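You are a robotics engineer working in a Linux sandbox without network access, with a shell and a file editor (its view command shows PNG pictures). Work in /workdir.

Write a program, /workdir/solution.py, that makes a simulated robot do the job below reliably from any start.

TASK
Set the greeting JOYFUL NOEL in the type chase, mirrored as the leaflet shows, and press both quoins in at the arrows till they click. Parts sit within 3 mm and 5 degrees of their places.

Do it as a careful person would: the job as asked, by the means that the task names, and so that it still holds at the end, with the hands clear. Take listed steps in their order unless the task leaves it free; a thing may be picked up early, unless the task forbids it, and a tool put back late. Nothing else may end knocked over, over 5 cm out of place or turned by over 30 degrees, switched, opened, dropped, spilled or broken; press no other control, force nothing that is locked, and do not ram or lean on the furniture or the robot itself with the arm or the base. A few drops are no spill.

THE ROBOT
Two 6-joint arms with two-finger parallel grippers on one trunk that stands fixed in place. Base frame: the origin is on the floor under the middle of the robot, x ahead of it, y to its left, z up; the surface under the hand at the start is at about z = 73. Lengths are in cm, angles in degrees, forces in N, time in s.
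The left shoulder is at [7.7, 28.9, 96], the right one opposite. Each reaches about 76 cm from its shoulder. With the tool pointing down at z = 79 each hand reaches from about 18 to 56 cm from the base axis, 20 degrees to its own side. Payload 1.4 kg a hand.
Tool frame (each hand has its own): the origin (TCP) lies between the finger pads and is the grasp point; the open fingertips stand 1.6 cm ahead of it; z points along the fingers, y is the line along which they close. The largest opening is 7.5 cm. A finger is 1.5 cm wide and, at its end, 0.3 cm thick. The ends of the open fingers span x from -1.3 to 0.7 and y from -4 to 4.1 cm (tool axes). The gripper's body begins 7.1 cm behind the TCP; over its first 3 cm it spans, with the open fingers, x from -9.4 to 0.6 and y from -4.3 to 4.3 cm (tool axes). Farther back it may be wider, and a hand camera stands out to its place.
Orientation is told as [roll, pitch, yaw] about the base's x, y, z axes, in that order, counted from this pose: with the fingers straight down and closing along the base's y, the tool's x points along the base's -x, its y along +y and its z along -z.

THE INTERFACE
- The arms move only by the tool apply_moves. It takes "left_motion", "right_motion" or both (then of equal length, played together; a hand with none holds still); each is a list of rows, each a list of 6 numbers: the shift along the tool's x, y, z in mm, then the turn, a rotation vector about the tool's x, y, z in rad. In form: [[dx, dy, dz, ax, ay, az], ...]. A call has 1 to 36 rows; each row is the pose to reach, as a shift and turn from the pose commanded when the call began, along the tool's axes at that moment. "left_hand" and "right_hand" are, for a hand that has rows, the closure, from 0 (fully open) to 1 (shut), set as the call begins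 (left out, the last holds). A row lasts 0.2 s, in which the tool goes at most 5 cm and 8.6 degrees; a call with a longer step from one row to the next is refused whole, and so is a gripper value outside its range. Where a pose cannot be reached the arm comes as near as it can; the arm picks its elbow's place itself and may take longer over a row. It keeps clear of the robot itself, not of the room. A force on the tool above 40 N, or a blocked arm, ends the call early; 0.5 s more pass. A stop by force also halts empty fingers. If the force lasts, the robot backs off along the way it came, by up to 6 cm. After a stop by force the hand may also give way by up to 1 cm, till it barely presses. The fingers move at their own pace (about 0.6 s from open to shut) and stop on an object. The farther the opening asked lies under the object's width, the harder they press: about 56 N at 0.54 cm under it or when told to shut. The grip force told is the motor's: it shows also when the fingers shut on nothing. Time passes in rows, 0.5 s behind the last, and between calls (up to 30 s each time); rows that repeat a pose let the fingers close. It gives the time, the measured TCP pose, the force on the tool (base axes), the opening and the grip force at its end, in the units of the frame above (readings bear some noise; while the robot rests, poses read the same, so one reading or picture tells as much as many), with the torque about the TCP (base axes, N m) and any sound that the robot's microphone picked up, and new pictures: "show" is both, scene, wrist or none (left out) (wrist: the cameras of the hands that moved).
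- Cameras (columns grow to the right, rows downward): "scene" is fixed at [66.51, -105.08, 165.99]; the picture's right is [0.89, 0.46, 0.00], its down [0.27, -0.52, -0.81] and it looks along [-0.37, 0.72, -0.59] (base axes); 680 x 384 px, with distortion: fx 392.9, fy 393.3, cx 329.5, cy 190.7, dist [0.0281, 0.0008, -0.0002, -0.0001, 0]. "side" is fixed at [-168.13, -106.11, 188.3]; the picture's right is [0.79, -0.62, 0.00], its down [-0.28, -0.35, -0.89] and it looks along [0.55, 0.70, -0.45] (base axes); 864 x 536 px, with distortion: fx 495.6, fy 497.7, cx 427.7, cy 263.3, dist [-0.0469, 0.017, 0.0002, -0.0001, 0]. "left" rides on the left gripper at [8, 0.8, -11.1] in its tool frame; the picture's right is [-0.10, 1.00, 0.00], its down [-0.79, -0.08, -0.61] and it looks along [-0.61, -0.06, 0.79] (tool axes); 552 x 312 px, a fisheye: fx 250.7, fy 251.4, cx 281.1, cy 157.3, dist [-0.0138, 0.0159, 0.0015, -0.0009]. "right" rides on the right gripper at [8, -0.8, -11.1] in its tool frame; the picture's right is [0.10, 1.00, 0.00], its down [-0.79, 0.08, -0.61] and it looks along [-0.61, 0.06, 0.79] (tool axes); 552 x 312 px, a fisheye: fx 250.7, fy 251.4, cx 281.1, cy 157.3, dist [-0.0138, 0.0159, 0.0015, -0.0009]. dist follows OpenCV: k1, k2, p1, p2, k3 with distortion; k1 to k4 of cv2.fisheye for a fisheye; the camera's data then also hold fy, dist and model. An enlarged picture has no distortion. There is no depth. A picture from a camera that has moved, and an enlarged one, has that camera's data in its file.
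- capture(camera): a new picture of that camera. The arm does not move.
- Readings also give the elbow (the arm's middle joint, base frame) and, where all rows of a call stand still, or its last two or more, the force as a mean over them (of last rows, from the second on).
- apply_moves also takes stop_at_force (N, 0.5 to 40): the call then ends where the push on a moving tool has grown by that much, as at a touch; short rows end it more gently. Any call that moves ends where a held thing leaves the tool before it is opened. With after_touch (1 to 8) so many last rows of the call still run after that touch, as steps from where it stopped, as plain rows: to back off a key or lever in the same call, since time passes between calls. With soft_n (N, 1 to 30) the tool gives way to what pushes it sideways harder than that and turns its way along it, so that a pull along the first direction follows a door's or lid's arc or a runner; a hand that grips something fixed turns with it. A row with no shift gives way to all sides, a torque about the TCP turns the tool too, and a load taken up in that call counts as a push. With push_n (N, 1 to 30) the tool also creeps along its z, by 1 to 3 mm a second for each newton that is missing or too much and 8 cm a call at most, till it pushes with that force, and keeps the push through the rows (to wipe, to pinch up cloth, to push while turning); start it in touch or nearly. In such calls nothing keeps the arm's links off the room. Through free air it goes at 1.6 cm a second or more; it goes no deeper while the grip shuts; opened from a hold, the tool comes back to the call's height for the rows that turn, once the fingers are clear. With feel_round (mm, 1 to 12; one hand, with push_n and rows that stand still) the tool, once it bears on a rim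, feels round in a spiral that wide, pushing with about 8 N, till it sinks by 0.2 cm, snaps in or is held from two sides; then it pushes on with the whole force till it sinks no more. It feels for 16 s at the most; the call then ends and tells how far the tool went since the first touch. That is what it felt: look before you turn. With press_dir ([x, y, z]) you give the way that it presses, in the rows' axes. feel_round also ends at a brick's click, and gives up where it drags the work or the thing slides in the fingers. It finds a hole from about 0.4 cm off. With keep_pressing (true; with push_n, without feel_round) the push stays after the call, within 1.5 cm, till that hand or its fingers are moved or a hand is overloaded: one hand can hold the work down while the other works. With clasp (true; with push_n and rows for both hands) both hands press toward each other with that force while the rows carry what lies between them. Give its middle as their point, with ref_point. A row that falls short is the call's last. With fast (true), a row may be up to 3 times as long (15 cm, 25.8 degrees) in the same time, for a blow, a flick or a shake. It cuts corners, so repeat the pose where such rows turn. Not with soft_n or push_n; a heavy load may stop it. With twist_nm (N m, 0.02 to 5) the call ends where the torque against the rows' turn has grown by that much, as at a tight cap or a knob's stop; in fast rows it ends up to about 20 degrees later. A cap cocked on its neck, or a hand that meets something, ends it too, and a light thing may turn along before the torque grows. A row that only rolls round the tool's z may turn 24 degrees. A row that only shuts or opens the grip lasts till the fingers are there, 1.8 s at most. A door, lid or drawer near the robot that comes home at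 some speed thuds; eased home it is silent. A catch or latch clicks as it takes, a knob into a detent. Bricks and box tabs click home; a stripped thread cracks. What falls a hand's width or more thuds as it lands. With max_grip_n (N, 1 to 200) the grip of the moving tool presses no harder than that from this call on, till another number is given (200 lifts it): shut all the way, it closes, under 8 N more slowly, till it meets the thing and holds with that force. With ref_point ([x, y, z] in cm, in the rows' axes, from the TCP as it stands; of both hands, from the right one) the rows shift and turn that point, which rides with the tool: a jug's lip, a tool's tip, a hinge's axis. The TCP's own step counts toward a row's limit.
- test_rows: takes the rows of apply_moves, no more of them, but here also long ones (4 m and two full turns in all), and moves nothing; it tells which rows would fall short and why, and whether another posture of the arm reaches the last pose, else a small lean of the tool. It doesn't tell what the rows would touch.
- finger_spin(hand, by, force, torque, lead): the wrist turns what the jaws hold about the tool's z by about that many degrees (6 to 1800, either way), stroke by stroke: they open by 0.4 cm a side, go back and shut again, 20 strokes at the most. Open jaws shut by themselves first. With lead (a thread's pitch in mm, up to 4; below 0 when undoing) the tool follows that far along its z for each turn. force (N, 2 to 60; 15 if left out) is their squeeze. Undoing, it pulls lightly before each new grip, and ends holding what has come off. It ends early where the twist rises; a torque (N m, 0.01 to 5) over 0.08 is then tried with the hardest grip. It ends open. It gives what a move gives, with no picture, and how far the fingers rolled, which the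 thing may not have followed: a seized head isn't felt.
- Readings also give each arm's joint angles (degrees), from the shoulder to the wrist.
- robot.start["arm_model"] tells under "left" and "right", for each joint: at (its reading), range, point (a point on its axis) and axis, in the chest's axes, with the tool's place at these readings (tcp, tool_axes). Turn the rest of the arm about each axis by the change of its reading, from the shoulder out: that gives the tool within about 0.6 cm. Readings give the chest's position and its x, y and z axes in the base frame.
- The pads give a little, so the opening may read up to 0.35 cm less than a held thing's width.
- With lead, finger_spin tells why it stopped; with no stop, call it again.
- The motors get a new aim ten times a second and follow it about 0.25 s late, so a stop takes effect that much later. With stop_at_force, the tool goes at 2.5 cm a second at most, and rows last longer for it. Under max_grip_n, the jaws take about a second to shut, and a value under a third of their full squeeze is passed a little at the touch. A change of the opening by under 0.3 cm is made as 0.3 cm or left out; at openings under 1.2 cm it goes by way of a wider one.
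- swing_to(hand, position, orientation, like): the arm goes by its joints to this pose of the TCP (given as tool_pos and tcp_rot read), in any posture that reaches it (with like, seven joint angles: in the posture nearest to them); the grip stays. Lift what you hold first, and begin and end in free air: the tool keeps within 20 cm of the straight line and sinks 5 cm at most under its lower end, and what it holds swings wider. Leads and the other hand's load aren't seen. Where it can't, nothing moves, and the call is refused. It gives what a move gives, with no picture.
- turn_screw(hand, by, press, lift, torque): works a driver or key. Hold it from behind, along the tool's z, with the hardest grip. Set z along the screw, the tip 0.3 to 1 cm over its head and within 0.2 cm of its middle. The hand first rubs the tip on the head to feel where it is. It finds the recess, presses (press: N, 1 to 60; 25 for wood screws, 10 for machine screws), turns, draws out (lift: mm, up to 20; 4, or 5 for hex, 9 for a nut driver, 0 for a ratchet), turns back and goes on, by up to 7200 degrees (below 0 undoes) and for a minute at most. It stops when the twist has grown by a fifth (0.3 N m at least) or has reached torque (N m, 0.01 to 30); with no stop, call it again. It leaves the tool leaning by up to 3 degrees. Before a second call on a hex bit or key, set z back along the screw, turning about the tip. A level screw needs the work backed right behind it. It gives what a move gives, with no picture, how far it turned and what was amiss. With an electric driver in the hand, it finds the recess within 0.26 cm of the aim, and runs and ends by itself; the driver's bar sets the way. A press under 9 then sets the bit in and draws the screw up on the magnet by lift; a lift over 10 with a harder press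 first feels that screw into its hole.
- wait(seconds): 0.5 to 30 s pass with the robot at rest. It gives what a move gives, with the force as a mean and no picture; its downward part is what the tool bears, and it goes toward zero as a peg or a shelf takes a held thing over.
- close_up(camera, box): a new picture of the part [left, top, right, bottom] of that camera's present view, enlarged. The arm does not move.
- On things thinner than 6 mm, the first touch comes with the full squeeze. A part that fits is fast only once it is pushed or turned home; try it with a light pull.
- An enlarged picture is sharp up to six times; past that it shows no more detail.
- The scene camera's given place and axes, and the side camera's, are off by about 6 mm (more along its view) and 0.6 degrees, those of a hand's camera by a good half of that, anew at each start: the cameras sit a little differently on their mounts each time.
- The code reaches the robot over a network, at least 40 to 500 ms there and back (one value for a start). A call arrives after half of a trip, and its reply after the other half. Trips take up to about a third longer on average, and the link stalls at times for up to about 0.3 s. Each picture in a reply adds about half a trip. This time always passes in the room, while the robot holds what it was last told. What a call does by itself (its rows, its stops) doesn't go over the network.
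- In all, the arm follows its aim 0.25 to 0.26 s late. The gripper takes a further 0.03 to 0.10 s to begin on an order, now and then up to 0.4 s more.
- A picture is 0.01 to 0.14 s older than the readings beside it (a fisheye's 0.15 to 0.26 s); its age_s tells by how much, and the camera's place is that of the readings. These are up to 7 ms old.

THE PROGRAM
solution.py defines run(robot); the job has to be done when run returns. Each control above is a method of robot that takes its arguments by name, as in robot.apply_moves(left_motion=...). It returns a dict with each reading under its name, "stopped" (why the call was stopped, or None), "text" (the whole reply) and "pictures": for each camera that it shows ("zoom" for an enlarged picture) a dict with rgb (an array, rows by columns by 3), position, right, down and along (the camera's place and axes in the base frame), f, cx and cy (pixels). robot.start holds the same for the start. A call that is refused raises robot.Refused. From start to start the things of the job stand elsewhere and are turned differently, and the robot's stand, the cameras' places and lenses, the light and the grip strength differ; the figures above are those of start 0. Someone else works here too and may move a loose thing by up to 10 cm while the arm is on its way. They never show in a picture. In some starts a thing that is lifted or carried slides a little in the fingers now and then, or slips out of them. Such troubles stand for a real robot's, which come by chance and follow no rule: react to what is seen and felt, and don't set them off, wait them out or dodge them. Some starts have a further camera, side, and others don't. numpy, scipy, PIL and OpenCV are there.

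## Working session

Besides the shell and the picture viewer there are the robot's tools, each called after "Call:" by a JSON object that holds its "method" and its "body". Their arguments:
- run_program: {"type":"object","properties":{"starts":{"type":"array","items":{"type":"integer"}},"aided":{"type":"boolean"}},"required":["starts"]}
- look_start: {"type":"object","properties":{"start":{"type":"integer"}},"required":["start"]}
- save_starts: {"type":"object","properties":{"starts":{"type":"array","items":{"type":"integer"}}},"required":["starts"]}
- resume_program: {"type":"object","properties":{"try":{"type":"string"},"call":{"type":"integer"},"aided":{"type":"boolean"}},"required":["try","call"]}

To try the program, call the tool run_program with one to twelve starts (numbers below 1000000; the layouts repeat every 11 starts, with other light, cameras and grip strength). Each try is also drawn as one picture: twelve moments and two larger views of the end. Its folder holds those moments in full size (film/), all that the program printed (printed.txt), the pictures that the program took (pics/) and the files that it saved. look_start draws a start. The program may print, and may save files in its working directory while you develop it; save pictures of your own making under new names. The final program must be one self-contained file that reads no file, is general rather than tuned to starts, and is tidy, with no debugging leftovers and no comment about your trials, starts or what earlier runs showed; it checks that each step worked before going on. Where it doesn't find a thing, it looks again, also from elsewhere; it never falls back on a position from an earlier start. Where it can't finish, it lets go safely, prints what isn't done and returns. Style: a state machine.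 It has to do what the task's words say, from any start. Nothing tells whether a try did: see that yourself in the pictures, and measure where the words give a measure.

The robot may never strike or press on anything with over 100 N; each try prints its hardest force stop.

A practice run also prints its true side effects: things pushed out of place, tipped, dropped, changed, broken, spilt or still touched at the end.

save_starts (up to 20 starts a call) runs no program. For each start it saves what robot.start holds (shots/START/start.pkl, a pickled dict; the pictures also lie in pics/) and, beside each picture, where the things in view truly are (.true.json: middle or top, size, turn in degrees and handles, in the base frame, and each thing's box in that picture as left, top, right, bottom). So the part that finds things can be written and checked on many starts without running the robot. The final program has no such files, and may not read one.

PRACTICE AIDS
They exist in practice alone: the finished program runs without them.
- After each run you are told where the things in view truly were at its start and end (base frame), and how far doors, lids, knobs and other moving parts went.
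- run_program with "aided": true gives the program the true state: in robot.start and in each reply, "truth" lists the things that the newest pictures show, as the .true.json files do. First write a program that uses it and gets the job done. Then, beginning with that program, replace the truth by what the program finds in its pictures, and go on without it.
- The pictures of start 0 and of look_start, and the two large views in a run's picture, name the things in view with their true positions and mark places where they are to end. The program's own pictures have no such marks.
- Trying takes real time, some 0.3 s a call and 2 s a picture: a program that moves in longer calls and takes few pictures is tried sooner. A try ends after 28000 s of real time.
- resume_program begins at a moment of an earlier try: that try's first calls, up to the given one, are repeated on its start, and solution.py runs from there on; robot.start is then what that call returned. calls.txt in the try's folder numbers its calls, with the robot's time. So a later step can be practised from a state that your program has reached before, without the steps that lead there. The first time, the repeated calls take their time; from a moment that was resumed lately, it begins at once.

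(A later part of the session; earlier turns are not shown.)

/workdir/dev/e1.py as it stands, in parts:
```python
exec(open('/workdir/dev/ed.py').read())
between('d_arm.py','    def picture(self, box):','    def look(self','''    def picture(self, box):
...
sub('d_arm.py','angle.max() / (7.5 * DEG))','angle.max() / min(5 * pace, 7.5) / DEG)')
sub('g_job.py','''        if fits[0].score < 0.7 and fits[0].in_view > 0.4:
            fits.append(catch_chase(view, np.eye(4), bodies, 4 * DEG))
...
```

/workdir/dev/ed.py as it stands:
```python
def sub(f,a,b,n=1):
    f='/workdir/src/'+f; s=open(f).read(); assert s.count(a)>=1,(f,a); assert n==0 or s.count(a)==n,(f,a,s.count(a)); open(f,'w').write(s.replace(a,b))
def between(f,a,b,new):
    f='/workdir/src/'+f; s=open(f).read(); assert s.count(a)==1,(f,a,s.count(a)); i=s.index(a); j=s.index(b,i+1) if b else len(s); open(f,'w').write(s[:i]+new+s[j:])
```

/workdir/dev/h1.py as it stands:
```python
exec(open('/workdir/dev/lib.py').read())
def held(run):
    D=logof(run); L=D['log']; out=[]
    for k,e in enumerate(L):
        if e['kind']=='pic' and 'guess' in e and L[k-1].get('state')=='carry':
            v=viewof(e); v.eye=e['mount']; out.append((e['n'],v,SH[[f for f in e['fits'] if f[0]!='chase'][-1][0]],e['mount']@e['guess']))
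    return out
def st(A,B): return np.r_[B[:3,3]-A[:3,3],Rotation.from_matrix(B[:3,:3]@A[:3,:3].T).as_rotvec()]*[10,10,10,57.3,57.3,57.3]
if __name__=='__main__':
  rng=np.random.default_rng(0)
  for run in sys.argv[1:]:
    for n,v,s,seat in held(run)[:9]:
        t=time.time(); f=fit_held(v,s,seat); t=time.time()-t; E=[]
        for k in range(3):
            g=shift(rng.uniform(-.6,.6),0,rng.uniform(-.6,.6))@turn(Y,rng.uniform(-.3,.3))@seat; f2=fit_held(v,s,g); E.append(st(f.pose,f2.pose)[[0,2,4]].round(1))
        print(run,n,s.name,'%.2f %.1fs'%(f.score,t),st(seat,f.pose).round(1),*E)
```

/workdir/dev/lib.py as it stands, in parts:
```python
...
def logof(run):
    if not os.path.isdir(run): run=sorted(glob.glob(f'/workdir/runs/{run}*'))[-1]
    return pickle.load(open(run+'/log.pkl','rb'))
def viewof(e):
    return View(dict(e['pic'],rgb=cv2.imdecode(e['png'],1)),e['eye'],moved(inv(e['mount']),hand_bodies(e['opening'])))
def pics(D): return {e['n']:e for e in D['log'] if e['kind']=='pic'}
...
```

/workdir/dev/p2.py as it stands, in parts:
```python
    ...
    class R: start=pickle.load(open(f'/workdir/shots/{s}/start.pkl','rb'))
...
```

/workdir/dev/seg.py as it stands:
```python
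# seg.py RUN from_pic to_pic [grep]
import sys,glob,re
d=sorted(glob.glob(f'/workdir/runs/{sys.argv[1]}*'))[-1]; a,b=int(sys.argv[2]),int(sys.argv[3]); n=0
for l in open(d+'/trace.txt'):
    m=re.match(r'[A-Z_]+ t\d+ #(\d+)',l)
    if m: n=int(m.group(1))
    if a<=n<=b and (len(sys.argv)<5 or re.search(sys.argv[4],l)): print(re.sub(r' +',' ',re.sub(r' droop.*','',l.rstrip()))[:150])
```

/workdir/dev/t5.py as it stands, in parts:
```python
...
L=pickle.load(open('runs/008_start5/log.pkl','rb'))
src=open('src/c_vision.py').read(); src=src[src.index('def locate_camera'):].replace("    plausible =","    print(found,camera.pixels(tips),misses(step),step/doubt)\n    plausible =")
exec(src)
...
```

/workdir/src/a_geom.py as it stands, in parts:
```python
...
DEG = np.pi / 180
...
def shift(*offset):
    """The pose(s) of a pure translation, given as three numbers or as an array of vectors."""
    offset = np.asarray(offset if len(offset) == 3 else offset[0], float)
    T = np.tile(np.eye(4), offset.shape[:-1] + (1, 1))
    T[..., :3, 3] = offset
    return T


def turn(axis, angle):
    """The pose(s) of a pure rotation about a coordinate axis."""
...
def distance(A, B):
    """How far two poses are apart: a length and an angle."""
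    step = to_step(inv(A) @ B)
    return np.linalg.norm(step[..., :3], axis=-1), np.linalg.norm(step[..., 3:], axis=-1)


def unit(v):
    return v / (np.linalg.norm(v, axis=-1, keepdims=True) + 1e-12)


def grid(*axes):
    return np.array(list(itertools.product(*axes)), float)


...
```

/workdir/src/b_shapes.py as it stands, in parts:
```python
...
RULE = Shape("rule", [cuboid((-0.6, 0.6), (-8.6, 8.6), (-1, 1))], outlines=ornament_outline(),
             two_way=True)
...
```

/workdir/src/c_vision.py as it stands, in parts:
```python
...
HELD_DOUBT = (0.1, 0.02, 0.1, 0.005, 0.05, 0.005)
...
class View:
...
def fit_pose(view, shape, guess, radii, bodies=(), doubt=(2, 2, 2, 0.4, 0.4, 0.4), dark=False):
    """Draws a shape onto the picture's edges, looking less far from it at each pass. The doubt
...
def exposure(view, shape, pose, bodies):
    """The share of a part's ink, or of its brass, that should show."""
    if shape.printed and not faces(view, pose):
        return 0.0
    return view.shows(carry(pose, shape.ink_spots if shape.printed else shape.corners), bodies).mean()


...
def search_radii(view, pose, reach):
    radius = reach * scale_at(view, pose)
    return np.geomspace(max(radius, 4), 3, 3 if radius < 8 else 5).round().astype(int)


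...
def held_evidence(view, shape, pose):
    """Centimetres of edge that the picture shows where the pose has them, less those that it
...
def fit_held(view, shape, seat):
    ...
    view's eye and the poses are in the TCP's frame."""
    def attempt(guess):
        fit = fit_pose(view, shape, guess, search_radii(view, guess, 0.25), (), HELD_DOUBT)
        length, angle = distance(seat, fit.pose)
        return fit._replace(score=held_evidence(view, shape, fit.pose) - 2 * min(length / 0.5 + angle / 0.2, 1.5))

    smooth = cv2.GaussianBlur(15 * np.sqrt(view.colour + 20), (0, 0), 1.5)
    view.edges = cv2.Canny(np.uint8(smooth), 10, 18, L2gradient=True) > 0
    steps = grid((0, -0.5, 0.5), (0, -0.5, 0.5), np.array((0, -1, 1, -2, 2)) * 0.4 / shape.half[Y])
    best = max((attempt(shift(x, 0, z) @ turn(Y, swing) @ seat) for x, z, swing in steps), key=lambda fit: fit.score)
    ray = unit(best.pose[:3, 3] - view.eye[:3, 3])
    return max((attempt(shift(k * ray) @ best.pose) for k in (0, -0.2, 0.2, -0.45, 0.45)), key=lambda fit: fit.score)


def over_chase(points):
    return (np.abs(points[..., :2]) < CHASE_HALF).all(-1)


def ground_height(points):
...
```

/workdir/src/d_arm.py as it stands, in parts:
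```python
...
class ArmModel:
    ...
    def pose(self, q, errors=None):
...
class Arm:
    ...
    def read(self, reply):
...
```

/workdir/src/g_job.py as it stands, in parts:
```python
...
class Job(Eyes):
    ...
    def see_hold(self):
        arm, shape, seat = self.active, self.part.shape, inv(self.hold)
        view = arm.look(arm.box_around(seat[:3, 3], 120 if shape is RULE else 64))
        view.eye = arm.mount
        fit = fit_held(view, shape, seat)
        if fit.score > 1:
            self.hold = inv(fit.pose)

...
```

Call:
{"method": "run_program", "body": {"starts": [1101,2203,3305,4407,5509,6600,7702,8804]}}

```text
start 1101: the program ran to its end; ended at 1064 s after 570 calls; force stops 0; side effects: none; picture: runs/028_start1101/film.png
truly, at the start (base frame, cm): letter j type block middle [39.0, 3.8, 74.9], turned -52.0 degrees; letter o type block middle [45.1, -10.5, 75.1], turned -178.0 degrees; letter y type block middle [46.9, 21.1, 75.1], turned -87.0 degrees; letter f type block middle [54.6, -22.7, 75.1], turned -29.0 degrees; letter u type block middle [46.1, -21.9, 75.1], turned 65.0 degrees; letter l type block middle [42.0, 12.5, 75.1], turned -62.0 degrees; star type block middle [38.4, -28.4, 74.6], turned 0.0 degrees; letter n type block middle [42.1, -2.4, 75.1], turned -118.0 degrees; letter o type block middle [62.1, -35.7, 74.7], turned 28.0 degrees; letter e type block middle [43.6, 31.2, 74.7], turned 163.0 degrees; letter l type block middle [63.2, -22.0, 75.1], turned -108.0 degrees; star type block middle [69.8, 24.2, 75.1], turned -110.0 degrees; ornament rule middle [57.8, 27.2, 75.1], turned -64.0 degrees; brass quoin middle [66.6, -9.9, 74.7], turned -162.0 degrees; brass quoin middle [66.4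, -27.9, 74.7], turned 109.0 degrees
truly, at the end (base frame, cm): letter j type block middle [58.4, -7.5, 75.6], turned -90.0 degrees; letter o type block middle [51.1, -2.3, 75.6], turned -90.0 degrees; letter y type block middle [58.4, -2.4, 75.6], turned -90.0 degrees; letter f type block middle [58.4, 0.2, 75.6], turned -90.0 degrees; letter u type block middle [58.4, 2.8, 75.6], turned -90.0 degrees; letter l type block middle [58.4, 5.4, 75.6], turned -90.0 degrees; star type block middle [51.1, -7.5, 75.6], turned -90.0 degrees; letter n type block middle [51.1, -4.9, 75.6], turned -90.0 degrees; letter o type block middle [58.4, -4.9, 75.6], turned 90.0 degrees; letter e type block middle [51.0, 0.2, 75.6], turned -90.0 degrees; letter l type block middle [51.1, 2.8, 75.6], turned -90.0 degrees; star type block middle [51.1, 5.4, 75.6], turned -90.0 degrees; ornament rule middle [54.7, -1.9, 75.6], turned 90.0 degrees; brass quoin middle [58.4, -9.8, 75.7], turned -90.0 degrees; brass quoin middle [51.1, -9.8, 75.7], turned -91.0 degrees
The forme is set and locked.

start 2203: the program ran to its end; ended at 1153 s after 630 calls; force stops 0; side effects: none; picture: runs/028_start2203/film.png
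truly, at the start (base frame, cm): letter j type block middle [47.1, 23.8, 75.1], turned -82.0 degrees; letter o type block middle [49.0, -18.9, 75.1], turned 30.0 degrees; letter y type block middle [43.0, 11.4, 75.1], turned -9.0 degrees; letter f type block middle [48.6, -25.1, 75.1], turned -71.0 degrees; letter u type block middle [66.2, -2.9, 75.1], turned 36.0 degrees; letter l type block middle [65.1, 26.8, 75.1], turned -176.0 degrees; star type block middle [43.3, -8.2, 75.1], turned -43.0 degrees; letter n type block middle [40.0, 30.4, 75.1], turned 111.0 degrees; letter o type block middle [41.9, -25.1, 75.1], turned 48.0 degrees; letter e type block middle [43.0, 3.2, 75.1], turned -31.0 degrees; letter l type block middle [58.5, -27.8, 75.1], turned 104.0 degrees; star type block middle [47.6, 35.7, 74.9], turned 168.0 degrees; ornament rule middle [60.7, 25.5, 75.1], turned -90.0 degrees; brass quoin middle [66.0, -13.7, 74.7], turned 58.0 degrees; brass quoin middle [64.0, -27.5, 74.7], turned 170.0 degrees; type chase middle [54.7, 3.0, 74.7], turned -90.0 degrees
truly, at the end (base frame, cm): letter j type block middle [58.4, -2.5, 75.6], turned -90.0 degrees; letter o type block middle [51.1, 2.6, 75.6], turned 90.0 degrees; letter y type block middle [58.4, 2.6, 75.6], turned -90.0 degrees; letter f type block middle [58.4, 5.2, 75.6], turned -90.0 degrees; letter u type block middle [58.4, 7.8, 75.6], turned -90.0 degrees; letter l type block middle [51.1, 7.8, 75.6], turned -90.0 degrees; star type block middle [51.1, 10.4, 75.6], turned -90.0 degrees; letter n type block middle [51.1, 0.1, 75.6], turned 90.0 degrees; letter o type block middle [58.4, 0.1, 75.6], turned 90.0 degrees; letter e type block middle [51.1, 5.2, 75.6], turned -90.0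 degrees; letter l type block middle [58.3, 10.4, 75.6], turned -90.0 degrees; star type block middle [51.1, -2.5, 75.6], turned -90.0 degrees; ornament rule middle [54.7, 3.0, 75.6], turned -90.0 degrees; brass quoin middle [58.4, -4.8, 75.7], turned -89.0 degrees; brass quoin middle [51.1, -4.8, 75.7], turned -89.0 degrees
The forme is set and locked.

start 3305: the program ran to its end; ended at 996 s after 543 calls; force stops 0; side effects: none; picture: runs/028_start3305/film.png
truly, at the start (base frame, cm): letter j type block middle [40.6, 14.1, 75.1], turned -154.0 degrees; letter o type block middle [40.8, -29.2, 75.1], turned -5.0 degrees; letter y type block middle [41.9, -1.0, 75.1], turned -34.0 degrees; letter f type block middle [39.9, -13.0, 75.1], turned 58.0 degrees; letter u type block middle [67.2, -29.4, 75.1], turned -4.0 degrees; letter l type block middle [41.6, -21.5, 75.1], turned 82.0 degrees; star type block middle [55.6, -36.2, 75.1], turned -77.0 degrees; letter n type block middle [40.4, 22.1, 75.1], turned -177.0 degrees; letter o type block middle [40.2, -36.7, 75.1], turned -96.0 degrees; letter e type block middle [42.8, 5.8, 75.1], turned 13.0 degrees; letter l type block middle [67.5, -36.5, 75.1], turned 148.0 degrees; star type block middle [52.2, 23.1, 75.1], turned -86.0 degrees; ornament rule middle [62.6, 13.5, 75.1], turned 62.0 degrees; brass quoin middle [65.0, -21.7, 74.7], turned 165.0 degrees; brass quoin middle [60.6, -39.8, 74.4], turned -90.0 degrees; type chase middle [54.7, -7.0, 74.7], turned -90.0 degrees
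truly, at the end (base frame, cm): letter j type block middle [58.4, -12.5, 75.6], turned -90.0 degrees; letter o type block middle [51.1, -7.4, 75.6], turned -90.0 degrees; letter y type block middle [58.4, -7.4, 75.6], turned -90.0 degrees; letter f type block middle [58.4, -4.8, 75.6], turned -90.0 degrees; letter u type block middle [58.3, -2.2, 75.6], turned -90.0 degrees; letter l type block middle [58.4, 0.4, 75.6], turned -90.0 degrees; star type block middle [51.1, -12.5, 75.6], turned -90.0 degrees; letter n type block middle [51.0, -9.9, 75.6], turned -90.0 degrees; letter o type block middle [58.4, -9.9, 75.6], turned -90.0 degrees; letter e type block middle [51.1, -4.8, 75.6], turned -90.0 degrees; letter l type block middle [51.1, -2.2, 75.6], turned -90.0 degrees; star type block middle [51.1, 0.4, 75.6], turned -90.0 degrees; ornament rule middle [54.7, -6.9, 75.6], turned 90.0 degrees; brass quoin middle [58.4, -14.8, 75.7], turned -91.0 degrees; brass quoin middle [51.1, -14.8, 75.7], turned -91.0 degrees
The forme is set and locked.

start 4407: the program ran to its end; ended at 1307 s after 594 calls; force stops 0; side effects: none; picture: runs/028_start4407/film.png
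truly, at the start (base frame, cm): letter j type block middle [44.9, 41.6, 74.7], turned 38.0 degrees; letter o type block middle [41.5, -25.2, 74.7], turned -130.0 degrees; letter y type block middle [36.8, 20.3, 74.3], turned 153.0 degrees; letter f type block middle [39.8, 6.2, 75.1], turned 71.0 degrees; letter u type block middle [58.3, -25.9, 74.5], turned 75.0 degrees; letter l type block middle [56.2, 27.2, 75.1], turned -36.0 degrees; star type block middle [65.3, -25.1, 74.8], turned -30.0 degrees; letter n type block middle [54.0, 21.4, 75.1], turned 104.0 degrees; letter o type block middle [65.6, 4.7, 75.1], turned 61.0 degrees; letter e type block middle [46.2, 28.4, 75.1], turned 154.0 degrees; letter l type block middle [42.9, -17.0, 75.1], turned -162.0 degrees; star type block middle [53.3, 39.0, 75.1], turned 83.0 degrees; ornament rule middle [65.0, 38.1, 75.1], turned 125.0 degrees; brass quoin middle [61.8, -8.7, 74.7], turned 125.0 degrees; brass quoin middle [68.6, -19.0, 74.7], turned -17.0 degrees
truly, at the end (base frame, cm): letter j type block middle [58.4, 2.5, 75.6], turned -90.0 degrees; letter o type block middle [51.1, 7.6, 75.6], turned -90.0 degrees; letter y type block middle [58.4, 7.6, 75.6], turned -90.0 degrees; letter f type block middle [58.4, 10.2, 75.6], turned -90.0 degrees; letter u type block middle [58.3, 12.8, 75.6], turned -90.0 degrees; letter l type block middle [58.4, 15.4, 75.6], turned -90.0 degrees; star type block middle [51.1, 2.5, 75.6], turned -90.0 degrees; letter n type block middle [51.1, 5.1, 75.6], turned 90.0 degrees; letter o type block middle [58.4, 5.1, 75.6], turned 90.0 degrees; letter e type block middle [51.1, 10.2, 75.6], turned -90.0 degrees; letter l type block middle [51.1, 12.8, 75.6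], turned -90.0 degrees; star type block middle [51.1, 15.4, 75.6], turned -90.0 degrees; ornament rule middle [54.8, 8.0, 75.6], turned 90.0 degrees; brass quoin middle [58.4, 0.2, 75.7], turned -90.0 degrees; brass quoin middle [51.1, 0.2, 75.7], turned 90.0 degrees
The forme is set and locked.

start 5509: the program ran to its end; ended at 1244 s after 641 calls; force stops 0; side effects: none; picture: runs/028_start5509/film.png
truly, at the start (base frame, cm): letter j type block middle [45.1, 20.0, 75.1], turned 8.0 degrees; letter o type block middle [68.1, -28.0, 75.1], turned 15.0 degrees; letter y type block middle [55.4, 26.5, 75.1], turned -164.0 degrees; letter f type block middle [54.3, -26.5, 75.1], turned 151.0 degrees; letter u type block middle [66.3, 2.5, 75.1], turned -115.0 degrees; letter l type block middle [40.4, 29.4, 75.1], turned 10.0 degrees; star type block middle [42.6, -36.9, 74.3], turned -151.0 degrees; letter n type block middle [53.6, 15.4, 75.1], turned 30.0 degrees; letter o type block middle [39.0, -25.4, 74.9], turned -71.0 degrees; letter e type block middle [40.3, 7.5, 75.1], turned -166.0 degrees; letter l type block middle [44.0, 1.6, 75.1], turned 67.0 degrees; star type block middle [39.1, 20.5, 74.9], turned -149.0 degrees; ornament rule middle [62.4, 18.2, 75.1], turned 68.0 degrees; brass quoin middle [65.1, -11.2, 74.7], turned -25.0 degrees; brass quoin middle [67.8, -19.0, 74.7], turned 176.0 degrees; type chase middle [54.7, -2.0, 74.7], turned -90.0 degrees
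truly, at the end (base frame, cm): letter j type block middle [58.4, -7.5, 75.6], turned -90.0 degrees; letter o type block middle [51.1, -2.4, 75.6], turned 90.0 degrees; letter y type block middle [58.4, -2.4, 75.6], turned -90.0 degrees; letter f type block middle [58.3, 0.2, 75.6], turned -90.0 degrees; letter u type block middle [58.4, 2.8, 75.6], turned -90.0 degrees; letter l type block middle [58.4, 5.4, 75.6], turned -90.0 degrees; star type block middle [51.1, -7.5, 75.6], turned -90.0 degrees; letter n type block middle [51.1, -5.0, 75.6], turned 90.0 degrees; letter o type block middle [58.4, -4.9, 75.6], turned -90.0 degrees; letter e type block middle [51.1, 0.2, 75.6], turned -90.0 degrees; letter l type block middle [51.1, 2.8, 75.6], turned -90.0 degrees; star type block middle [51.1, 5.4, 75.6], turned -90.0 degrees; ornament rule middle [54.7, -2.0, 75.6], turned -90.0 degrees; brass quoin middle [58.4, -9.8, 75.7], turned 90.0 degrees; brass quoin middle [51.1, -9.8, 75.7], turned -90.0 degrees
The forme is set and locked.

start 6600: the program ran to its end; ended at 1273 s after 565 calls; force stops 0; side effects: none; picture: runs/028_start6600/film.png
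truly, at the start (base frame, cm): letter j type block middle [55.9, 11.5, 75.1], turned 15.0 degrees; letter o type block middle [66.3, -7.5, 75.1], turned -19.0 degrees; letter y type block middle [44.9, 13.9, 75.1], turned -12.0 degrees; letter f type block middle [39.0, -23.2, 74.9], turned -116.0 degrees; letter u type block middle [52.2, -22.5, 75.1], turned -54.0 degrees; letter l type block middle [65.5, 16.6, 75.1], turned 4.0 degrees; star type block middle [64.1, -22.3, 75.1], turned -122.0 degrees; letter n type block middle [38.8, 8.2, 74.8], turned 98.0 degrees; letter o type block middle [65.5, 1.5, 75.1], turned 7.0 degrees; letter e type block middle [43.9, 0.2, 75.1], turned 120.0 degrees; letter l type block middle [44.6, -30.1, 75.1], turned 0.0 degrees; star type block middle [42.3, -5.4, 75.1], turned -138.0 degrees; ornament rule middle [56.7, 24.5, 75.1], turned -22.0 degrees; brass quoin middle [58.1, -27.9, 74.7], turned 53.0 degrees; brass quoin middle [65.3, -34.1, 74.7], turned -22.0 degrees; type chase middle [54.7, -7.0, 74.7], turned -90.0 degrees
truly, at the end (base frame, cm): letter j type block middle [58.4, -12.5, 75.6], turned -90.0 degrees; letter o type block middle [58.4, -9.9, 75.6], turned 90.0 degrees; letter y type block middle [58.4, -7.3, 75.6], turned -90.0 degrees; letter f type block middle [58.4, -4.8, 75.6], turned -90.0 degrees; letter u type block middle [58.4, -2.2, 75.6], turned -90.0 degrees; letter l type block middle [51.1, -2.2, 75.6], turned -90.0 degrees; star type block middle [51.1, -12.5, 75.6], turned -90.0 degrees; letter n type block middle [51.0, -9.9, 75.6], turned 90.0 degrees; letter o type block middle [51.1, -7.3, 75.6], turned 90.0 degrees; letter e type block middle [51.1, -4.8, 75.6], turned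 -90.0 degrees; letter l type block middle [58.4, 0.4, 75.6], turned -90.0 degrees; star type block middle [51.1, 0.4, 75.6], turned -90.0 degrees; ornament rule middle [54.8, -7.0, 75.6], turned -90.0 degrees; brass quoin middle [51.1, -14.8, 75.7], turned -91.0 degrees; brass quoin middle [58.4, -14.8, 75.7], turned -90.0 degrees
The forme is set and locked.

start 7702: the program ran to its end; ended at 1621 s after 779 calls; force stops 0; side effects: none; picture: runs/028_start7702/film.png
truly, at the start (base frame, cm): letter j type block middle [39.2, 12.8, 75.0], turned 122.0 degrees; letter o type block middle [47.7, -27.2, 75.1], turned -140.0 degrees; letter y type block middle [41.5, 6.2, 75.1], turned 162.0 degrees; letter f type block middle [55.4, -32.9, 75.1], turned 160.0 degrees; letter u type block middle [49.2, -15.7, 75.1], turned 124.0 degrees; letter l type block middle [65.6, 22.9, 75.1], turned 167.0 degrees; star type block middle [38.6, -13.8, 74.8], turned -119.0 degrees; letter n type block middle [39.8, 27.4, 75.1], turned 48.0 degrees; letter o type block middle [66.5, -26.1, 75.1], turned -100.0 degrees; letter e type block middle [52.4, 11.7, 75.1], turned 115.0 degrees; letter l type block middle [36.9, -1.5, 74.3], turned 179.0 degrees; star type block middle [46.7, 21.3, 75.1], turned -96.0 degrees; ornament rule middle [65.3, 9.8, 75.1], turned -90.0 degrees; brass quoin middle [64.1, -16.5, 74.7], turned -90.0 degrees; brass quoin middle [64.1, -31.9, 74.7], turned 118.0 degrees; type chase middle [54.7, -2.0, 74.7], turned -90.0 degrees
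truly, at the end (base frame, cm): letter j type block middle [58.4, -7.5, 75.6], turned -90.0 degrees; letter o type block middle [58.3, -4.9, 75.6], turned -90.0 degrees; letter y type block middle [58.4, -2.4, 75.6], turned -90.0 degrees; letter f type block middle [58.4, 0.2, 75.6], turned -90.0 degrees; letter u type block middle [58.4, 2.8, 75.6], turned -90.0 degrees; letter l type block middle [51.1, 2.8, 75.6], turned -90.0 degrees; star type block middle [51.0, -7.5, 75.6], turned -90.0 degrees; letter n type block middle [51.1, -4.9, 75.6], turned 90.0 degrees; letter o type block middle [51.1, -2.4, 75.6], turned -90.0 degrees; letter e type block middle [51.1, 0.2, 75.6], turned -90.0 degrees; letter l type block middle [58.4, 5.4, 75.6], turned -90.0 degrees; star type block middle [51.1, 5.4, 75.6], turned -90.0 degrees; ornament rule middle [54.7, -2.0, 75.6], turned -90.0 degrees; brass quoin middle [58.4, -9.8, 75.7], turned -90.0 degrees; brass quoin middle [51.1, -9.8, 75.7], turned -90.0 degrees
The forme is set and locked.

start 8804: the program ran to its end; ended at 1211 s after 596 calls; force stops 0; side effects: none; picture: runs/028_start8804/film.png
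truly, at the start (base frame, cm): letter j type block middle [51.0, 32.7, 74.3], turned 95.0 degrees; letter o type block middle [41.3, -14.1, 75.1], turned 90.0 degrees; letter y type block middle [43.0, 15.4, 75.1], turned 73.0 degrees; letter f type block middle [66.0, -21.4, 75.1], turned -157.0 degrees; letter u type block middle [38.9, -25.2, 74.9], turned -125.0 degrees; letter l type block middle [65.7, -4.8, 75.1], turned -144.0 degrees; star type block middle [55.4, -15.2, 75.1], turned -96.0 degrees; letter n type block middle [49.1, 23.1, 75.1], turned -56.0 degrees; letter o type block middle [43.1, -31.4, 75.1], turned 127.0 degrees; letter e type block middle [55.2, 13.0, 75.1], turned 23.0 degrees; letter l type block middle [39.9, -2.1, 75.1], turned -21.0 degrees; star type block middle [43.9, 4.4, 75.1], turned -40.0 degrees; ornament rule middle [60.7, 20.5, 75.1], turned -90.0 degrees; brass quoin middle [57.8, -23.0, 74.7], turned 148.0 degrees; brass quoin middle [58.1, -33.6, 74.7], turned -74.0 degrees; type chase middle [54.7, -2.0, 74.7], turned -90.0 degrees
truly, at the end (base frame, cm): letter j type block middle [58.4, -7.5, 75.6], turned -90.0 degrees; letter o type block middle [58.4, -4.9, 75.6], turned 90.0 degrees; letter y type block middle [58.4, -2.3, 75.6], turned -90.0 degrees; letter f type block middle [58.4, 0.3, 75.6], turned -90.0 degrees; letter u type block middle [58.4, 2.8, 75.6], turned -90.0 degrees; letter l type block middle [51.1, 2.8, 75.6], turned -90.0 degrees; star type block middle [51.1, -7.5, 75.6], turned -90.0 degrees; letter n type block middle [51.1, -4.9, 75.6], turned -90.0 degrees; letter o type block middle [51.1, -2.3, 75.6], turned 90.0 degrees; letter e type block middle [51.1, 0.2, 75.6],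 turned -90.0 degrees; letter l type block middle [58.3, 5.4, 75.6], turned -90.0 degrees; star type block middle [51.1, 5.4, 75.6], turned -90.0 degrees; ornament rule middle [54.7, -1.9, 75.6], turned -90.0 degrees; brass quoin middle [51.1, -9.8, 75.7], turned -90.0 degrees; brass quoin middle [58.4, -9.8, 75.7], turned -90.0 degrees
The forme is set and locked.
```

```bash
cd /workdir; cp -r src src_bak5; python dev/sum.py 028; grep -c picks dev/p2.out; grep -v "\[\]" dev/p2.out
```

```text
028_start1101 20 picks; real 1067 s, 102 pictures, | chk |y|0.8 z-0.1..1.0 lean2.1 | q(0,1) q(1,0) FINISH#102:quoin
028_start2203 23 picks; real 1130 s, 107 pictures, | chk |y|3.1 z-0.1..2.4 lean1.4 | F:2hops#41 held#44:Y s4(4,8,24) held#46:Y s5(-2,0,-4) LOST#48:Y quoin:2hops#64 q(1,2) INTERRUPTED stopped in row 6 (right interrupted: stopped in row 6 (right RECOVER#65:quoin q(0,0) interrupted: out of reach RECOVER#73:star held#78:L s7(-0,0,-5) q(1,3) FINISH#107:quoin
028_start3305 20 picks; real 1025 s, 99 pictures,  | chk |y|1.4 z-0.1..1.2 lean2.3 | q(0,1) q(1,0) FINISH#99:quoin
028_start4407 23 picks; real 1234 s, 109 pictures, | chk |y|2.4 z-0.1..2.1 lean2.1 | q(1,0) quoin:5hops#107 q(1,22) q(2,2) FINISH#109:quoin
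028_start5509 23 picks; real 1195 s, 120 pictures, | chk |y|1.5 z-0.1..0.9 lean2.6 | SEARCH#26['star'] q(0,0) q(1,1) FINISH#120:quoin
028_start6600 20 picks; real 1206 s, 110 pictures, | chk |y|0.9 z-0.2..1.2 lean2.1 | held#36:F s7(-0,-1,6) LOST#55:quoin q(0,0) star:3hops#67 held#81:O s2(3,6,24) held#83:O s3(-0,-0,-1) LOST#98:star SEARCH#98['quoin'] q(1,0) FINISH#110:quoin
028_start7702 23 picks; real 1386 s, 152 pictures, | chk |y|1.2 z0.1..1.2 lean2.1 | SEARCH#27['L','rule'] held#88:Y s4(3,9,23) q(1,0) q(0,0) held#115:rule s0(0,1,3) q(1,3) FINISH#152:quoin
028_start8804 21 picks; real 1111 s, 104 pictures, | chk |y|2.4 z-1.1..1.2 lean2.2 | held#37:F s6(4,1,4) held#57:J s5(3,1,9) q(1,2) q(1,1) FINISH#104:quoin
32
```

```bash
cd /workdir; python dev/seg.py 028_start2203 42 49 | cut -c1-200; python dev/seg.py 028_start2203 64 66 | cut -c1-420;  python dev/seg.py 028_start2203 72 74 | cut -c1-200; cat dev/p2.out | tail -3; cat dev/h2.py
```

```text
ACCEPT t370 #42
TAKE t370 #42 Y(-11.79,8.13,1.23|-10 t1) right 1.8 (-11.9,7.4,1.0 y80 p39 r-0) open 6.0
 track #43 Y s0.71 v1.00 [-0.68 3.02 1.64 -0.21 0.44 0.26]
 grip 0.00 -> 2.50 52.7
CARRY t387 #43
 held #44 Y s4.2 [ 3.66 0.05 7.58 -0.17 23.62 0.12]
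 learn #45 r s0.97 v0.38 [-0.27 -1.37 0.13 -0.3 0.06 -0.63] -> [ 0.3 -0.33 -0.17 -0.24 -0.05 -0.48]
 held #46 Y s4.8 [-1.68 0.01 0.29 -0.07 -4.06 0.08]
PUT_DOWN t398 #46 Y(-21.50,12.00,0.40|-45 t10) (-22.3,11.2,0.5 y45 p50 r-0) cost 2.0
 slide [ 0.33 -0.14 -0.34 -0.2 -0.02 -0.18] part z -0.04
 grip 4.10 -> 4.10 0.2
TAKE t406 #46 Y(-21.47,11.94,0.10|-45 t0) left 1.6 (-21.9,11.5,-0.2 y45 p30 r-0) open 4.8
 track #47 Y s0.00 v1.00 [ 4.76 2.98 -2.88 -3.73 -6.57 -0.78]
INSPECT t420 #47 Y(-21.47,11.94,0.10|-45 t0) 0.18
LOST t424 #48 Y(-21.47,11.94,0.10|-45 t0) 0.04
SEARCH t424 #48 []
TAKE t424 #48 Y(-18.68,15.95,0.16|-46 t1) left 1.5 (-19.1,15.5,-0.2 y44 p30 r1) open 4.8
 track #49 Y s0.69 v1.00 [ 0.75 -0.24 -0.29 0.54 -0.04 -0.31]
 grip 0.00 -> 2.50 52.9
CARRY t438 #49
 held #50 Y s6.2 [ 1.54 -0.21 -0.37 -0.16 0.28 -0.11]
 learn #51 l s0.98 v0.37 [-2.72 -0.1 1.45 -0.01 0.35 -0.23] -> [-1.79 0.28 1.14 0.03 0.35 -0.14]
INSERT t597 #64 quoin(3.66,-7.81,2.30|90 t0) (3.7,-7.5,3.3 y-91 p-50 r-0) cost 0.9
 way 2 (3.7,-7.5,4.3 y-91 p-50 r-0)
 settle 3 [ 0.29 -0.32 -2.49 -0.31 0.08 -0.1 ]
 slide [ 2.03 -0.53 7.99 0.37 -0.82 -0.06] part z 2.61
 way 2 (3.5,-7.5,4.3 y-91 p-50 r-0)
 settle 1 [ 0.77 -0.53 -1.7 -0.15 0.47 -0.05]
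 slide [-0.16 -0.85 0.07 0.01 0.09 -0.01] part z 1.81
 grip 4.30 -> 4.33 0.0
CHECK t611 #64
 learn #65 r s0.88 v0.36 [-0.87 1.13 0.88 0.08 0.02 0.24] -> [-0.93 0.83 0.94 0.09 0.03 0.21]
 track #65 quoin s0.76 v0.77 [ 0. 1.66 1.32 2.1 -1.36 -0.35]
 CHECK quoin [ 0. 1.66 1.33 2.1 -1.36] lean 2.5
PRESS t617 #65
 INTERRUPTED stopped in row 6 (right hand): the arm was blocked (hand on something outside); the commanded pose is now the measured one open 0.0 (4.9,
 interrupted: stopped in row 6 (right hand): the arm was blocked (hand on something outside); the commanded pose is now the measured one
RECOVER t632 #65
CHECK t634 #65
 learn #66 r s0.88 v0.36 [-1.25 0.31 0.89 0.05 0.12 0.15] -> [-1.17 0.31 0.93 0.05 0.12 0.13]
 track #66 quoin s0.72 v0.84 [-0.06 -2.69 -1.08 -2.45 1.52 0.41]
 CHECK quoin [ 0. -1.04 0.2 -0.35 0.16] lean 0.4
PRESS t636 #66
 SOUND ['heard: snap']
CHECK t648 #66
ACCEPT t648 #66
TAKE t648 #66 rule(6.21,22.24,0.93|-0 t2) left 2.6 (6.2,22.2,0.9 y-78 p30 r2) open 3.4 SKEW
 track #67 rule s0.87 v0.91 [ 0.79 1.16 0.41 -0.18 -0.46 -0.02]
 grip 0.00 -> 1.10 53.3
ACCEPT t719 #72
TAKE t719 #72 star(-11.52,-11.17,1.20|-43 t1) left 1.4 (-12.0,-11.7,0.9 y47 p-0 r1) open 4.8
 track #73 star s0.93 v1.00 [ 1.89 -4.67 3.08 -0.78 0.32 -0.48]
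 settle 4 [ -7.79 8.03 -11.34 1.92 1.93 0.05]
 settle 4 [ 0.02 -0.34 0.72 0.02 0. -0.29]
 grip 0.00 -> 2.48 53.2
 interrupted: out of reach
RECOVER t741 #73
CARRY t742 #73
 held #74 star s7.9 [-0.1 -0.15 1.35 -0.34 0.13 -0.2 ]
 learn #75 l s0.68 v0.26 [ 4.52 -0.7 -1.99 0.06 -3.56 -0.18] -> [ 3.77 -0.3 -2.15 0.06 -3.64 -0.21]
29 19 picks []
30 17 picks []
31 24 picks []
exec(open('/workdir/dev/h1.py').read().split("if __name__")[0])
ims=[]
for a in sys.argv[1:]:
    run,ns=a.split(':')
    for n,v,s,seat in held(run):
        if str(n) in ns.split(','):
            f=fit_held(v,s,seat); g=v.colour; im=np.uint8(255*np.clip(g/np.quantile(g,.9),0,1)**.7); im[v.edges]=(0,0,255)
            for col,T in (((255,0,255),seat),((0,255,0),f.pose)):
                for p in edge_marks(v,s,T,(),4).pixels: cv2.circle(im,tuple(np.int32(p+.5)),1,col,-1)
            cv2.putText(im,'#%d %.1f seat %.1f'%(n,f.score,held_evidence(v,s,seat)),(5,18),0,.6,(0,255,255),2); ims.append(im)
save(ims)
```

```bash
cd /workdir; grep -n "INTERRUPTED" runs/028_start2203/trace.txt | cut -c150-900; cat dev/h1.py; python dev/h2.py 028_start2203:44 028_start6600:81 028_start7702:88; ps aux | grep p2.py | head -2
```

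```text
0 (4.9,-7.2,3.7 y-0 p37 r1) [29. 63. 58. 27. 17. 27.] right joints allow a turn about the tool's z of: [90.0, -150.0] | stops so far: 1 | stopped in row 6 (right hand): the arm was blocked (hand on something outside); the commanded pose is now the measured one
exec(open('/workdir/dev/lib.py').read())
def held(run):
    D=logof(run); L=D['log']; out=[]
    for k,e in enumerate(L):
        if e['kind']=='pic' and 'guess' in e and L[k-1].get('state')=='carry':
            v=viewof(e); v.eye=e['mount']; out.append((e['n'],v,SH[[f for f in e['fits'] if f[0]!='chase'][-1][0]],e['mount']@e['guess']))
    return out
def st(A,B): return np.r_[B[:3,3]-A[:3,3],Rotation.from_matrix(B[:3,:3]@A[:3,:3].T).as_rotvec()]*[10,10,10,57.3,57.3,57.3]
if __name__=='__main__':
  rng=np.random.default_rng(0)
  for run in sys.argv[1:]:
    for n,v,s,seat in held(run)[:9]:
        t=time.time(); f=fit_held(v,s,seat); t=time.time()-t; E=[]
        for k in range(3):
            g=shift(rng.uniform(-.6,.6),0,rng.uniform(-.6,.6))@turn(Y,rng.uniform(-.3,.3))@seat; f2=fit_held(v,s,g); E.append(st(f.pose,f2.pose)[[0,2,4]].round(1))
        print(run,n,s.name,'%.2f %.1fs'%(f.score,t),st(seat,f.pose).round(1),*E)
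agent     7351  0.0  0.0   4320  2644 ?        S    07:30   0:00 grep p2.py
```

View /workdir/dev/m.png

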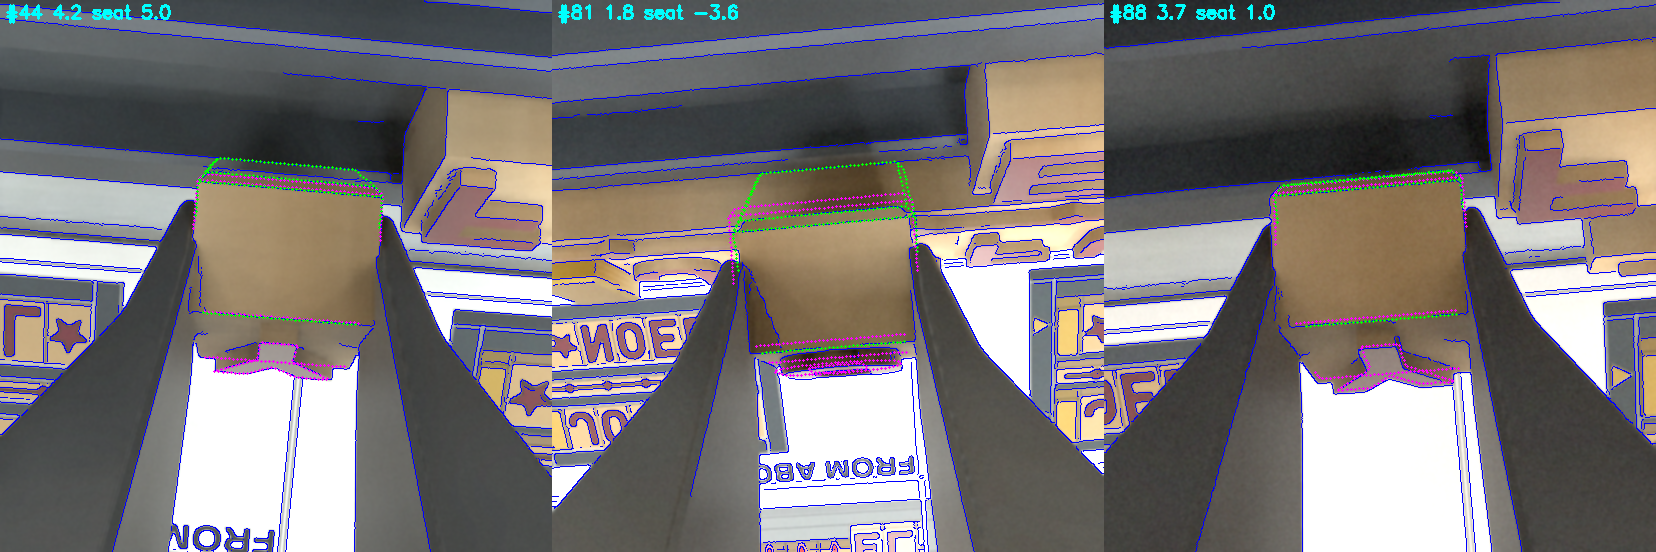

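```bash
cd /workdir; pkill -f dev/p2.py; grep -c picks dev/p2.out; grep -v "\[\]" dev/p2.out; cat > dev/h3.py <<'EOF'
# collect held pictures -> candidates with evidence
exec(open('/workdir/dev/h1.py').read().split("if __name__")[0])
from multiprocessing import Pool
_fe=find_edges; PLAIN=[False]
def find_edges(view,marks,radius,dark): return _fe(view,marks._replace(inked=marks.inked&False) if PLAIN[0] else marks,radius,dark)
def one(run):
    cv2.setNumThreads(1); out=[]
    for n,v,s,seat in held(run):
        smooth = cv2.GaussianBlur(15 * np.sqrt(v.colour + 20), (0, 0), 1.5)
        v.edges = cv2.Canny(np.uint8(smooth), 10, 18, L2gradient=True) > 0
        steps = grid((0, -0.5, 0.5), (0, -0.5, 0.5), np.array((0, -1, 1, -2, 2)) * 0.4 / s.half[Y]); R={}
        for plain in (False,True):
            PLAIN[0]=plain; C=[]
            for x,z,sw in steps:
                g=shift(x,0,z)@turn(Y,sw)@seat; f=fit_pose(v,s,g,search_radii(v,g,.25),(),HELD_DOUBT); C.append((f.pose,held_evidence(v,s,f.pose)))
            R[plain]=C
        out.append(dict(run=run,n=n,s=s.name,seat=seat,e0=held_evidence(v,s,seat),C=R))
    return out
if __name__=='__main__':
    runs=[os.path.basename(d) for p in ('026','028') for d in sorted(glob.glob('/workdir/runs/'+p+'*'))]
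    pickle.dump(sum(Pool(2).map(one,runs,1),[]),open('/workdir/dev/h3.pkl','wb'))
EOF
time python dev/h3.py; cat > dev/h4.py <<'EOF'
exec(open('/workdir/dev/h1.py').read().split("if __name__")[0])
D=pickle.load(open('/workdir/dev/h3.pkl','rb')); print(len(D))
for kinds in ((False,),(True,),(False,True)):
  for cap in (1.5,2.5):
    out=[]
    for d in D:
        C=[c for k in kinds for c in d['C'][k]]
        sc=[e-2*min(distance(d['seat'],T)[0]/.5+distance(d['seat'],T)[1]/.2,cap) for T,e in C]; k=int(np.argmax(sc)); v=st(d['seat'],C[k][0])
        near=max([e for T,e in C if distance(d['seat'],T)[1]<5*DEG and distance(d['seat'],T)[0]<.4]+[-99])
        if abs(v[4])>7 and sc[k]>1: out.append('%s#%d:%s(%.0f,%.0f,%.0f)e%.0f/%.0f/%.0f'%(d['run'][9:],d['n'],d['s'],v[0],v[2],v[4],C[k][1],near,d['e0']))
    print(kinds,cap,*out)
EOF
python dev/h4.py
```

```text
32
352
(False,) 1.5 17#82:L(-5,-2,-9)e9/1/-4 17#95:E(-1,3,7)e9/-99/0 20#33:U(4,6,25)e6/4/1 2203#44:Y(4,7,24)e7/3/5 6600#81:O(3,6,24)e5/2/-4 7702#88:Y(3,9,23)e7/4/1 8804#57:J(3,2,9)e7/2/-2
(False,) 2.5 17#82:L(-5,-2,-9)e9/1/-4 17#95:E(-1,3,7)e9/-99/0 8804#57:J(3,2,9)e7/2/-2
(True,) 1.5 17#82:L(-5,-2,-9)e9/-0/-4 17#95:E(-1,3,7)e9/-99/0 18#56:J(-1,5,14)e5/3/-1 20#33:U(4,6,25)e6/4/1 2203#44:Y(4,7,24)e7/4/5 2203#58:J(1,-10,-26)e7/4/1 6600#81:O(3,6,24)e5/2/-4 7702#88:Y(3,9,23)e7/4/1 8804#37:F(5,5,18)e8/6/-4 8804#57:J(3,2,9)e7/2/-2
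(True,) 2.5 17#82:L(-5,-2,-9)e9/-0/-4 17#95:E(-1,3,7)e9/-99/0 8804#57:J(3,2,9)e7/2/-2
(False, True) 1.5 17#82:L(-5,-2,-9)e9/1/-4 17#95:E(-1,3,7)e9/-99/0 20#33:U(4,6,25)e6/4/1 2203#44:Y(4,7,24)e7/4/5 2203#58:J(1,-10,-26)e7/4/1 6600#81:O(3,6,24)e5/2/-4 7702#88:Y(3,9,23)e7/4/1 8804#57:J(3,2,9)e7/2/-2
(False, True) 2.5 17#82:L(-5,-2,-9)e9/1/-4 17#95:E(-1,3,7)e9/-99/0 8804#57:J(3,2,9)e7/2/-2
real	4m45.908s
user	9m11.113s
sys	0m0.797s
```

```bash
cd /workdir; cat > /tmp/e3.py <<'EOF'
exec(open('/workdir/dev/ed.py').read())
between('c_vision.py', '''    def attempt(guess):''', '''def over_chase''', '''    def attempt(guess):
        fit = fit_pose(view, shape, guess, search_radii(view, guess, 0.25), (), HELD_DOUBT)
        return fit._replace(score=held_evidence(view, shape, fit.pose))

    def belief(fit):
        length, angle = distance(seat, fit.pose)
        return fit.score - min(4 * length + 10 * angle, 5)

    smooth = cv2.GaussianBlur(15 * np.sqrt(view.colour + 20), (0, 0), 1.5)
    view.edges = cv2.Canny(np.uint8(smooth), 10, 18, L2gradient=True) > 0
    steps = grid((0, -0.5, 0.5), (0, -0.5, 0.5), np.array((0, -1, 1, -2, 2)) * 0.4 / shape.half[Y])
    best = max((attempt(shift(x, 0, z) @ turn(Y, swing) @ seat) for x, z, swing in steps), key=belief)
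    ray = unit(best.pose[:3, 3] - view.eye[:3, 3])
    return max((attempt(shift(k * ray) @ best.pose) for k in (0, -0.2, 0.2, -0.45, 0.45)), key=belief)


''')
sub('g_job.py', "        if fit.score > 1:\n", "        if fit.score > 2.5:\n")
EOF
python /tmp/e3.py; sed -n 1,8p runs/028_start7702/trace.txt | cut -c1-700; python dev/seg.py 028_start7702 110 120 | cut -c1-200; python - <<'EOF'
exec(open('/workdir/dev/lib.py').read())
P=pics(logof('028_start7702'))
for n in range(14,76):
    e=P[n]; v=viewof(e); T=shift(10.6,11.8,1)
    print(n,'%.2f'%exposure(v,RULE,T,()),''.join(p[0][0] for p in e['parts']),end=' | ') if exposure(v,RULE,T,())>.5 else 0
EOF
```

```text
BEGIN t0 #0 
GET_READY t10 #0 
SURVEY t102 #15 
SEARCH t169 #27 ['L', 'rule']
CHOOSE t531 #70 U(-5.60,-13.67,1.12|124 t0)0.69 star(-15.84,-12.02,0.48|-122 t24)0.61 O(-6.97,-25.29,1.22|-140 t1)0.72 F(0.81,-30.83,1.05|160 t1)0.77 O(11.87,-24.12,1.00|80 t1)0.65 quoin(9.45,-14.52,0.78|92 t90)0.65 J(-15.05,14.62,0.67|127 t31)0.65 L(10.91,24.77,1.15|166 t0)0.66 N(-14.51,29.17,0.90|-133 t1)0.65 Y(-13.23,8.14,1.08|162 t0)0.79 F(2.29,-31.91,0.08|156 t3)0.41 E(-2.32,13.73,1.06|115 t0)0.85 quoin(9.71,-29.82,0.61|-63 t89)0.69 L(-17.80,0.48,0.52|172 t89)0.65 star(-7.85,23.12,0.91|-95 t1)0.77 rule(10.67,11.62,0.89|-1 t2)0.48
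TAKE t531 #70 L(-17.80,0.48,0.52|172 t89) left 2.3 (-18.0,0.5,-0.2 y-8 p49 r3) open 6.0
   track #71 L s0.84 v1.00 [ 0.08 -1.32 -0.03 -0.43 -0.1  -2.77]
   grip 0.00 -> 3.71 58.3
INSERT t1059 #110 quoin(3.66,-7.81,1.80|90 t0) (3.6,-8.0,2.3 y-89 p-40 r0) cost 0.3
 way 2 (3.6,-8.0,3.8 y-89 p-40 r0)
 settle 3 [ 0.43 -0.76 -1.42 -0.15 -0.1 0.09]
 slide [-0.4 -0.21 5.52 0.15 -0.24 0.27] part z 1.86
 grip 4.30 -> 4.28 0.1
CHECK t1071 #110
 learn #111 r s0.85 v0.36 [-1.69 1.34 1.47 0.23 0.11 0.3 ] -> [-1.74 1.17 1.56 0.23 0.13 0.3 ]
 track #111 quoin s0.77 v0.77 [-0.01 2.33 0.79 -0.15 0.23 0.04]
 CHECK quoin [ 0. 2.33 0.78 -0.15 0.23] lean 0.3
PRESS t1077 #111
 settle 3 [-0.71 0.23 -2.3 0.25 0.04 0.1 ]
CHECK t1098 #111
 learn #112 r s0.78 v0.42 [-0.39 -0.44 0.08 0.03 0.01 -0.01] -> [-0.32 -0.35 0.06 0.03 0. 0. ]
 track #112 quoin s0.75 v0.92 [ 0.46 -3.69 -0.97 0.27 -0.45 -0.02]
 CHECK quoin [ 0. -1.29 0.34 0.12 -0.22] lean 0.2
PRESS t1102 #112
 SOUND ['heard: snap']
CHECK t1114 #112
ACCEPT t1114 #112
INSPECT t1114 #112 rule(10.67,11.62,0.89|-1 t2) 0.48
 learn #113 l s0.78 v0.28 [ 0.93 -1.39 -1.07 -0.18 -0.11 0.04] -> [ 0.59 -1.35 -0.95 -0.18 -0.16 0.02]
TAKE t1130 #113 rule(10.74,11.66,0.93|-0 t2) left 3.5 (10.7,11.9,1.1 y-66 p45 r2) open 4.6 SKEW
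 track #114 rule s0.82 v0.92 [-0.39 0.52 0.66 0.14 -0.16 0.03]
 grip 0.00 -> 1.12 58.1
CARRY t1143 #114
 held #115 rule s0.4 [ 0.36 -0.55 1.07 -0.2 2.58 -0.02]
 learn #116 l s0.68 v0.29 [-0.04 0.89 -0.16 -0.12 0.93 0. ] -> [ 0.07 0.87 -0.14 -0.07 0.78 0.05]
INSERT t1149 #116 rule(0.00,0.00,1.80|-0 t0) (0.0,0.0,2.1 y-90 p45 r0) cost 0.5
 way 5 (0.0,0.5,3.9 y-90 p42 r-0)
 settle 3 [-0.85 -0.42 -1.26 0.13 0.02 -0.02]
 slide [ 0.16 2.23 4.66 0.27 0.13 -0. ] part z 1.76
 grip 1.70 -> 1.70 0.1
CHECK t1162 #116
 learn #117 l s0.66 v0.50 [ 0.27 -0.71 -0.18 -0.12 -0.24 -0.03] -> [ 0.18 -0.18 -0.11 -0.08 -0.22 -0.01]
 track #117 rule s0.99 v0.80 [-0.04 -0.77 0.59 -0.09 -2.05 0.36]
 CHECK rule [ 0. -0.77 0.54 -0.09 -2.05] lean 2.1
ACCEPT t1168 #117
TAKE t1168 #117 star(-7.85,23.12,0.91|-95 t1) left 1.1 (-8.0,23.1,0.6 y-5 p16 r-0) open 4.8
 track #118 star s0.93 v1.00 [-0.15 1.13 0.27 0.02 -0.52 -0.29]
 grip 0.00 -> 2.48 57.8
CARRY t1184 #118
 held #119 star s10.1 [ 0.38 -0.25 0.04 -0.34 -0.16 -0.17]
 learn #120 l s0.80 v0.34 [ 0.33 -0.42 0.14 -0.14 -0.33 -0.13] -> [ 0.29 -0.27 0.1 -0.14 -0.34 -0.13]
INSERT t1190 #120 star(-3.66,6.52,1.55|-90 t0) (-3.7,6.5,1.3 y-0 p15 r-0) cost 0.0
 way 5 (-3.3,6.5,3.1 y-0 p25 r-0)
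 settle 1 [ 0.57 -1.32 0.57 0.08 0.25 0.13]
 slide [ 2.38 -1.84 4.45 -0.06 -0.4 0.35] part z 1.50
 grip 3.10 -> 3.09 0.2
NUDGE t1201 #120
CHECK t1209 #120
 learn #121 l s0.70 v0.42 [ 0.18 0.65 0.16 -0.18 -0.32 -0.12] -> [ 0.26 0.53 0.05 -0.18 -0.32 -0.12]
 track #121 star s0.79 v0.86 [ 0.2 0.91 0.46 1.07 -0.2 0.36]
 CHECK star [ 0. 0.88 0.73 1.07 -0.2 ] lean 1.1
14 0.86 YqqEOU | 15 1.00 YqqEOU | 19 1.00 YqUsEsOOFq | 20 1.00 YUsEsqOFOq | 22 0.94 YUsEsOFqOq | 26 1.00 UEsOFqOqYJNsL | 27 0.68 UEsOFqOqYJNsL | 29 1.00 UEsOFqOqYJNLsL | 32 0.59 UEsOFqOqYJNLsL | 35 0.82 UEsOFqOqYJLsLN | 36 0.89 UEsOFqOqJLsLNY | 37 0.87 UEsOFqOqJLsLNY | 38 0.81 UEsOFqOqJLsLNYF | 40 0.62 UEsOFqOqJLsLNYF | 42 1.00 UEsOFqOqJLsLNYF | 43 1.00 UEsOFqOqJLsLNYF | 45 0.86 UsOFqOqJLsLNYFE | 58 0.73 UsOFOqJLsNYFEqL | 59 1.00 UsOFOqJLsNYFEqL | 64 1.00 UsOFOqJLsNYFEqL | 65 0.66 UsOFOqJLNYFEqLs | 68 0.97 UsOFOqJLNYFEqLs | 70 0.71 UsOFOqJLNYFEqLs | 74 0.94 UsOFOqJLNYFEqsrL | 
```

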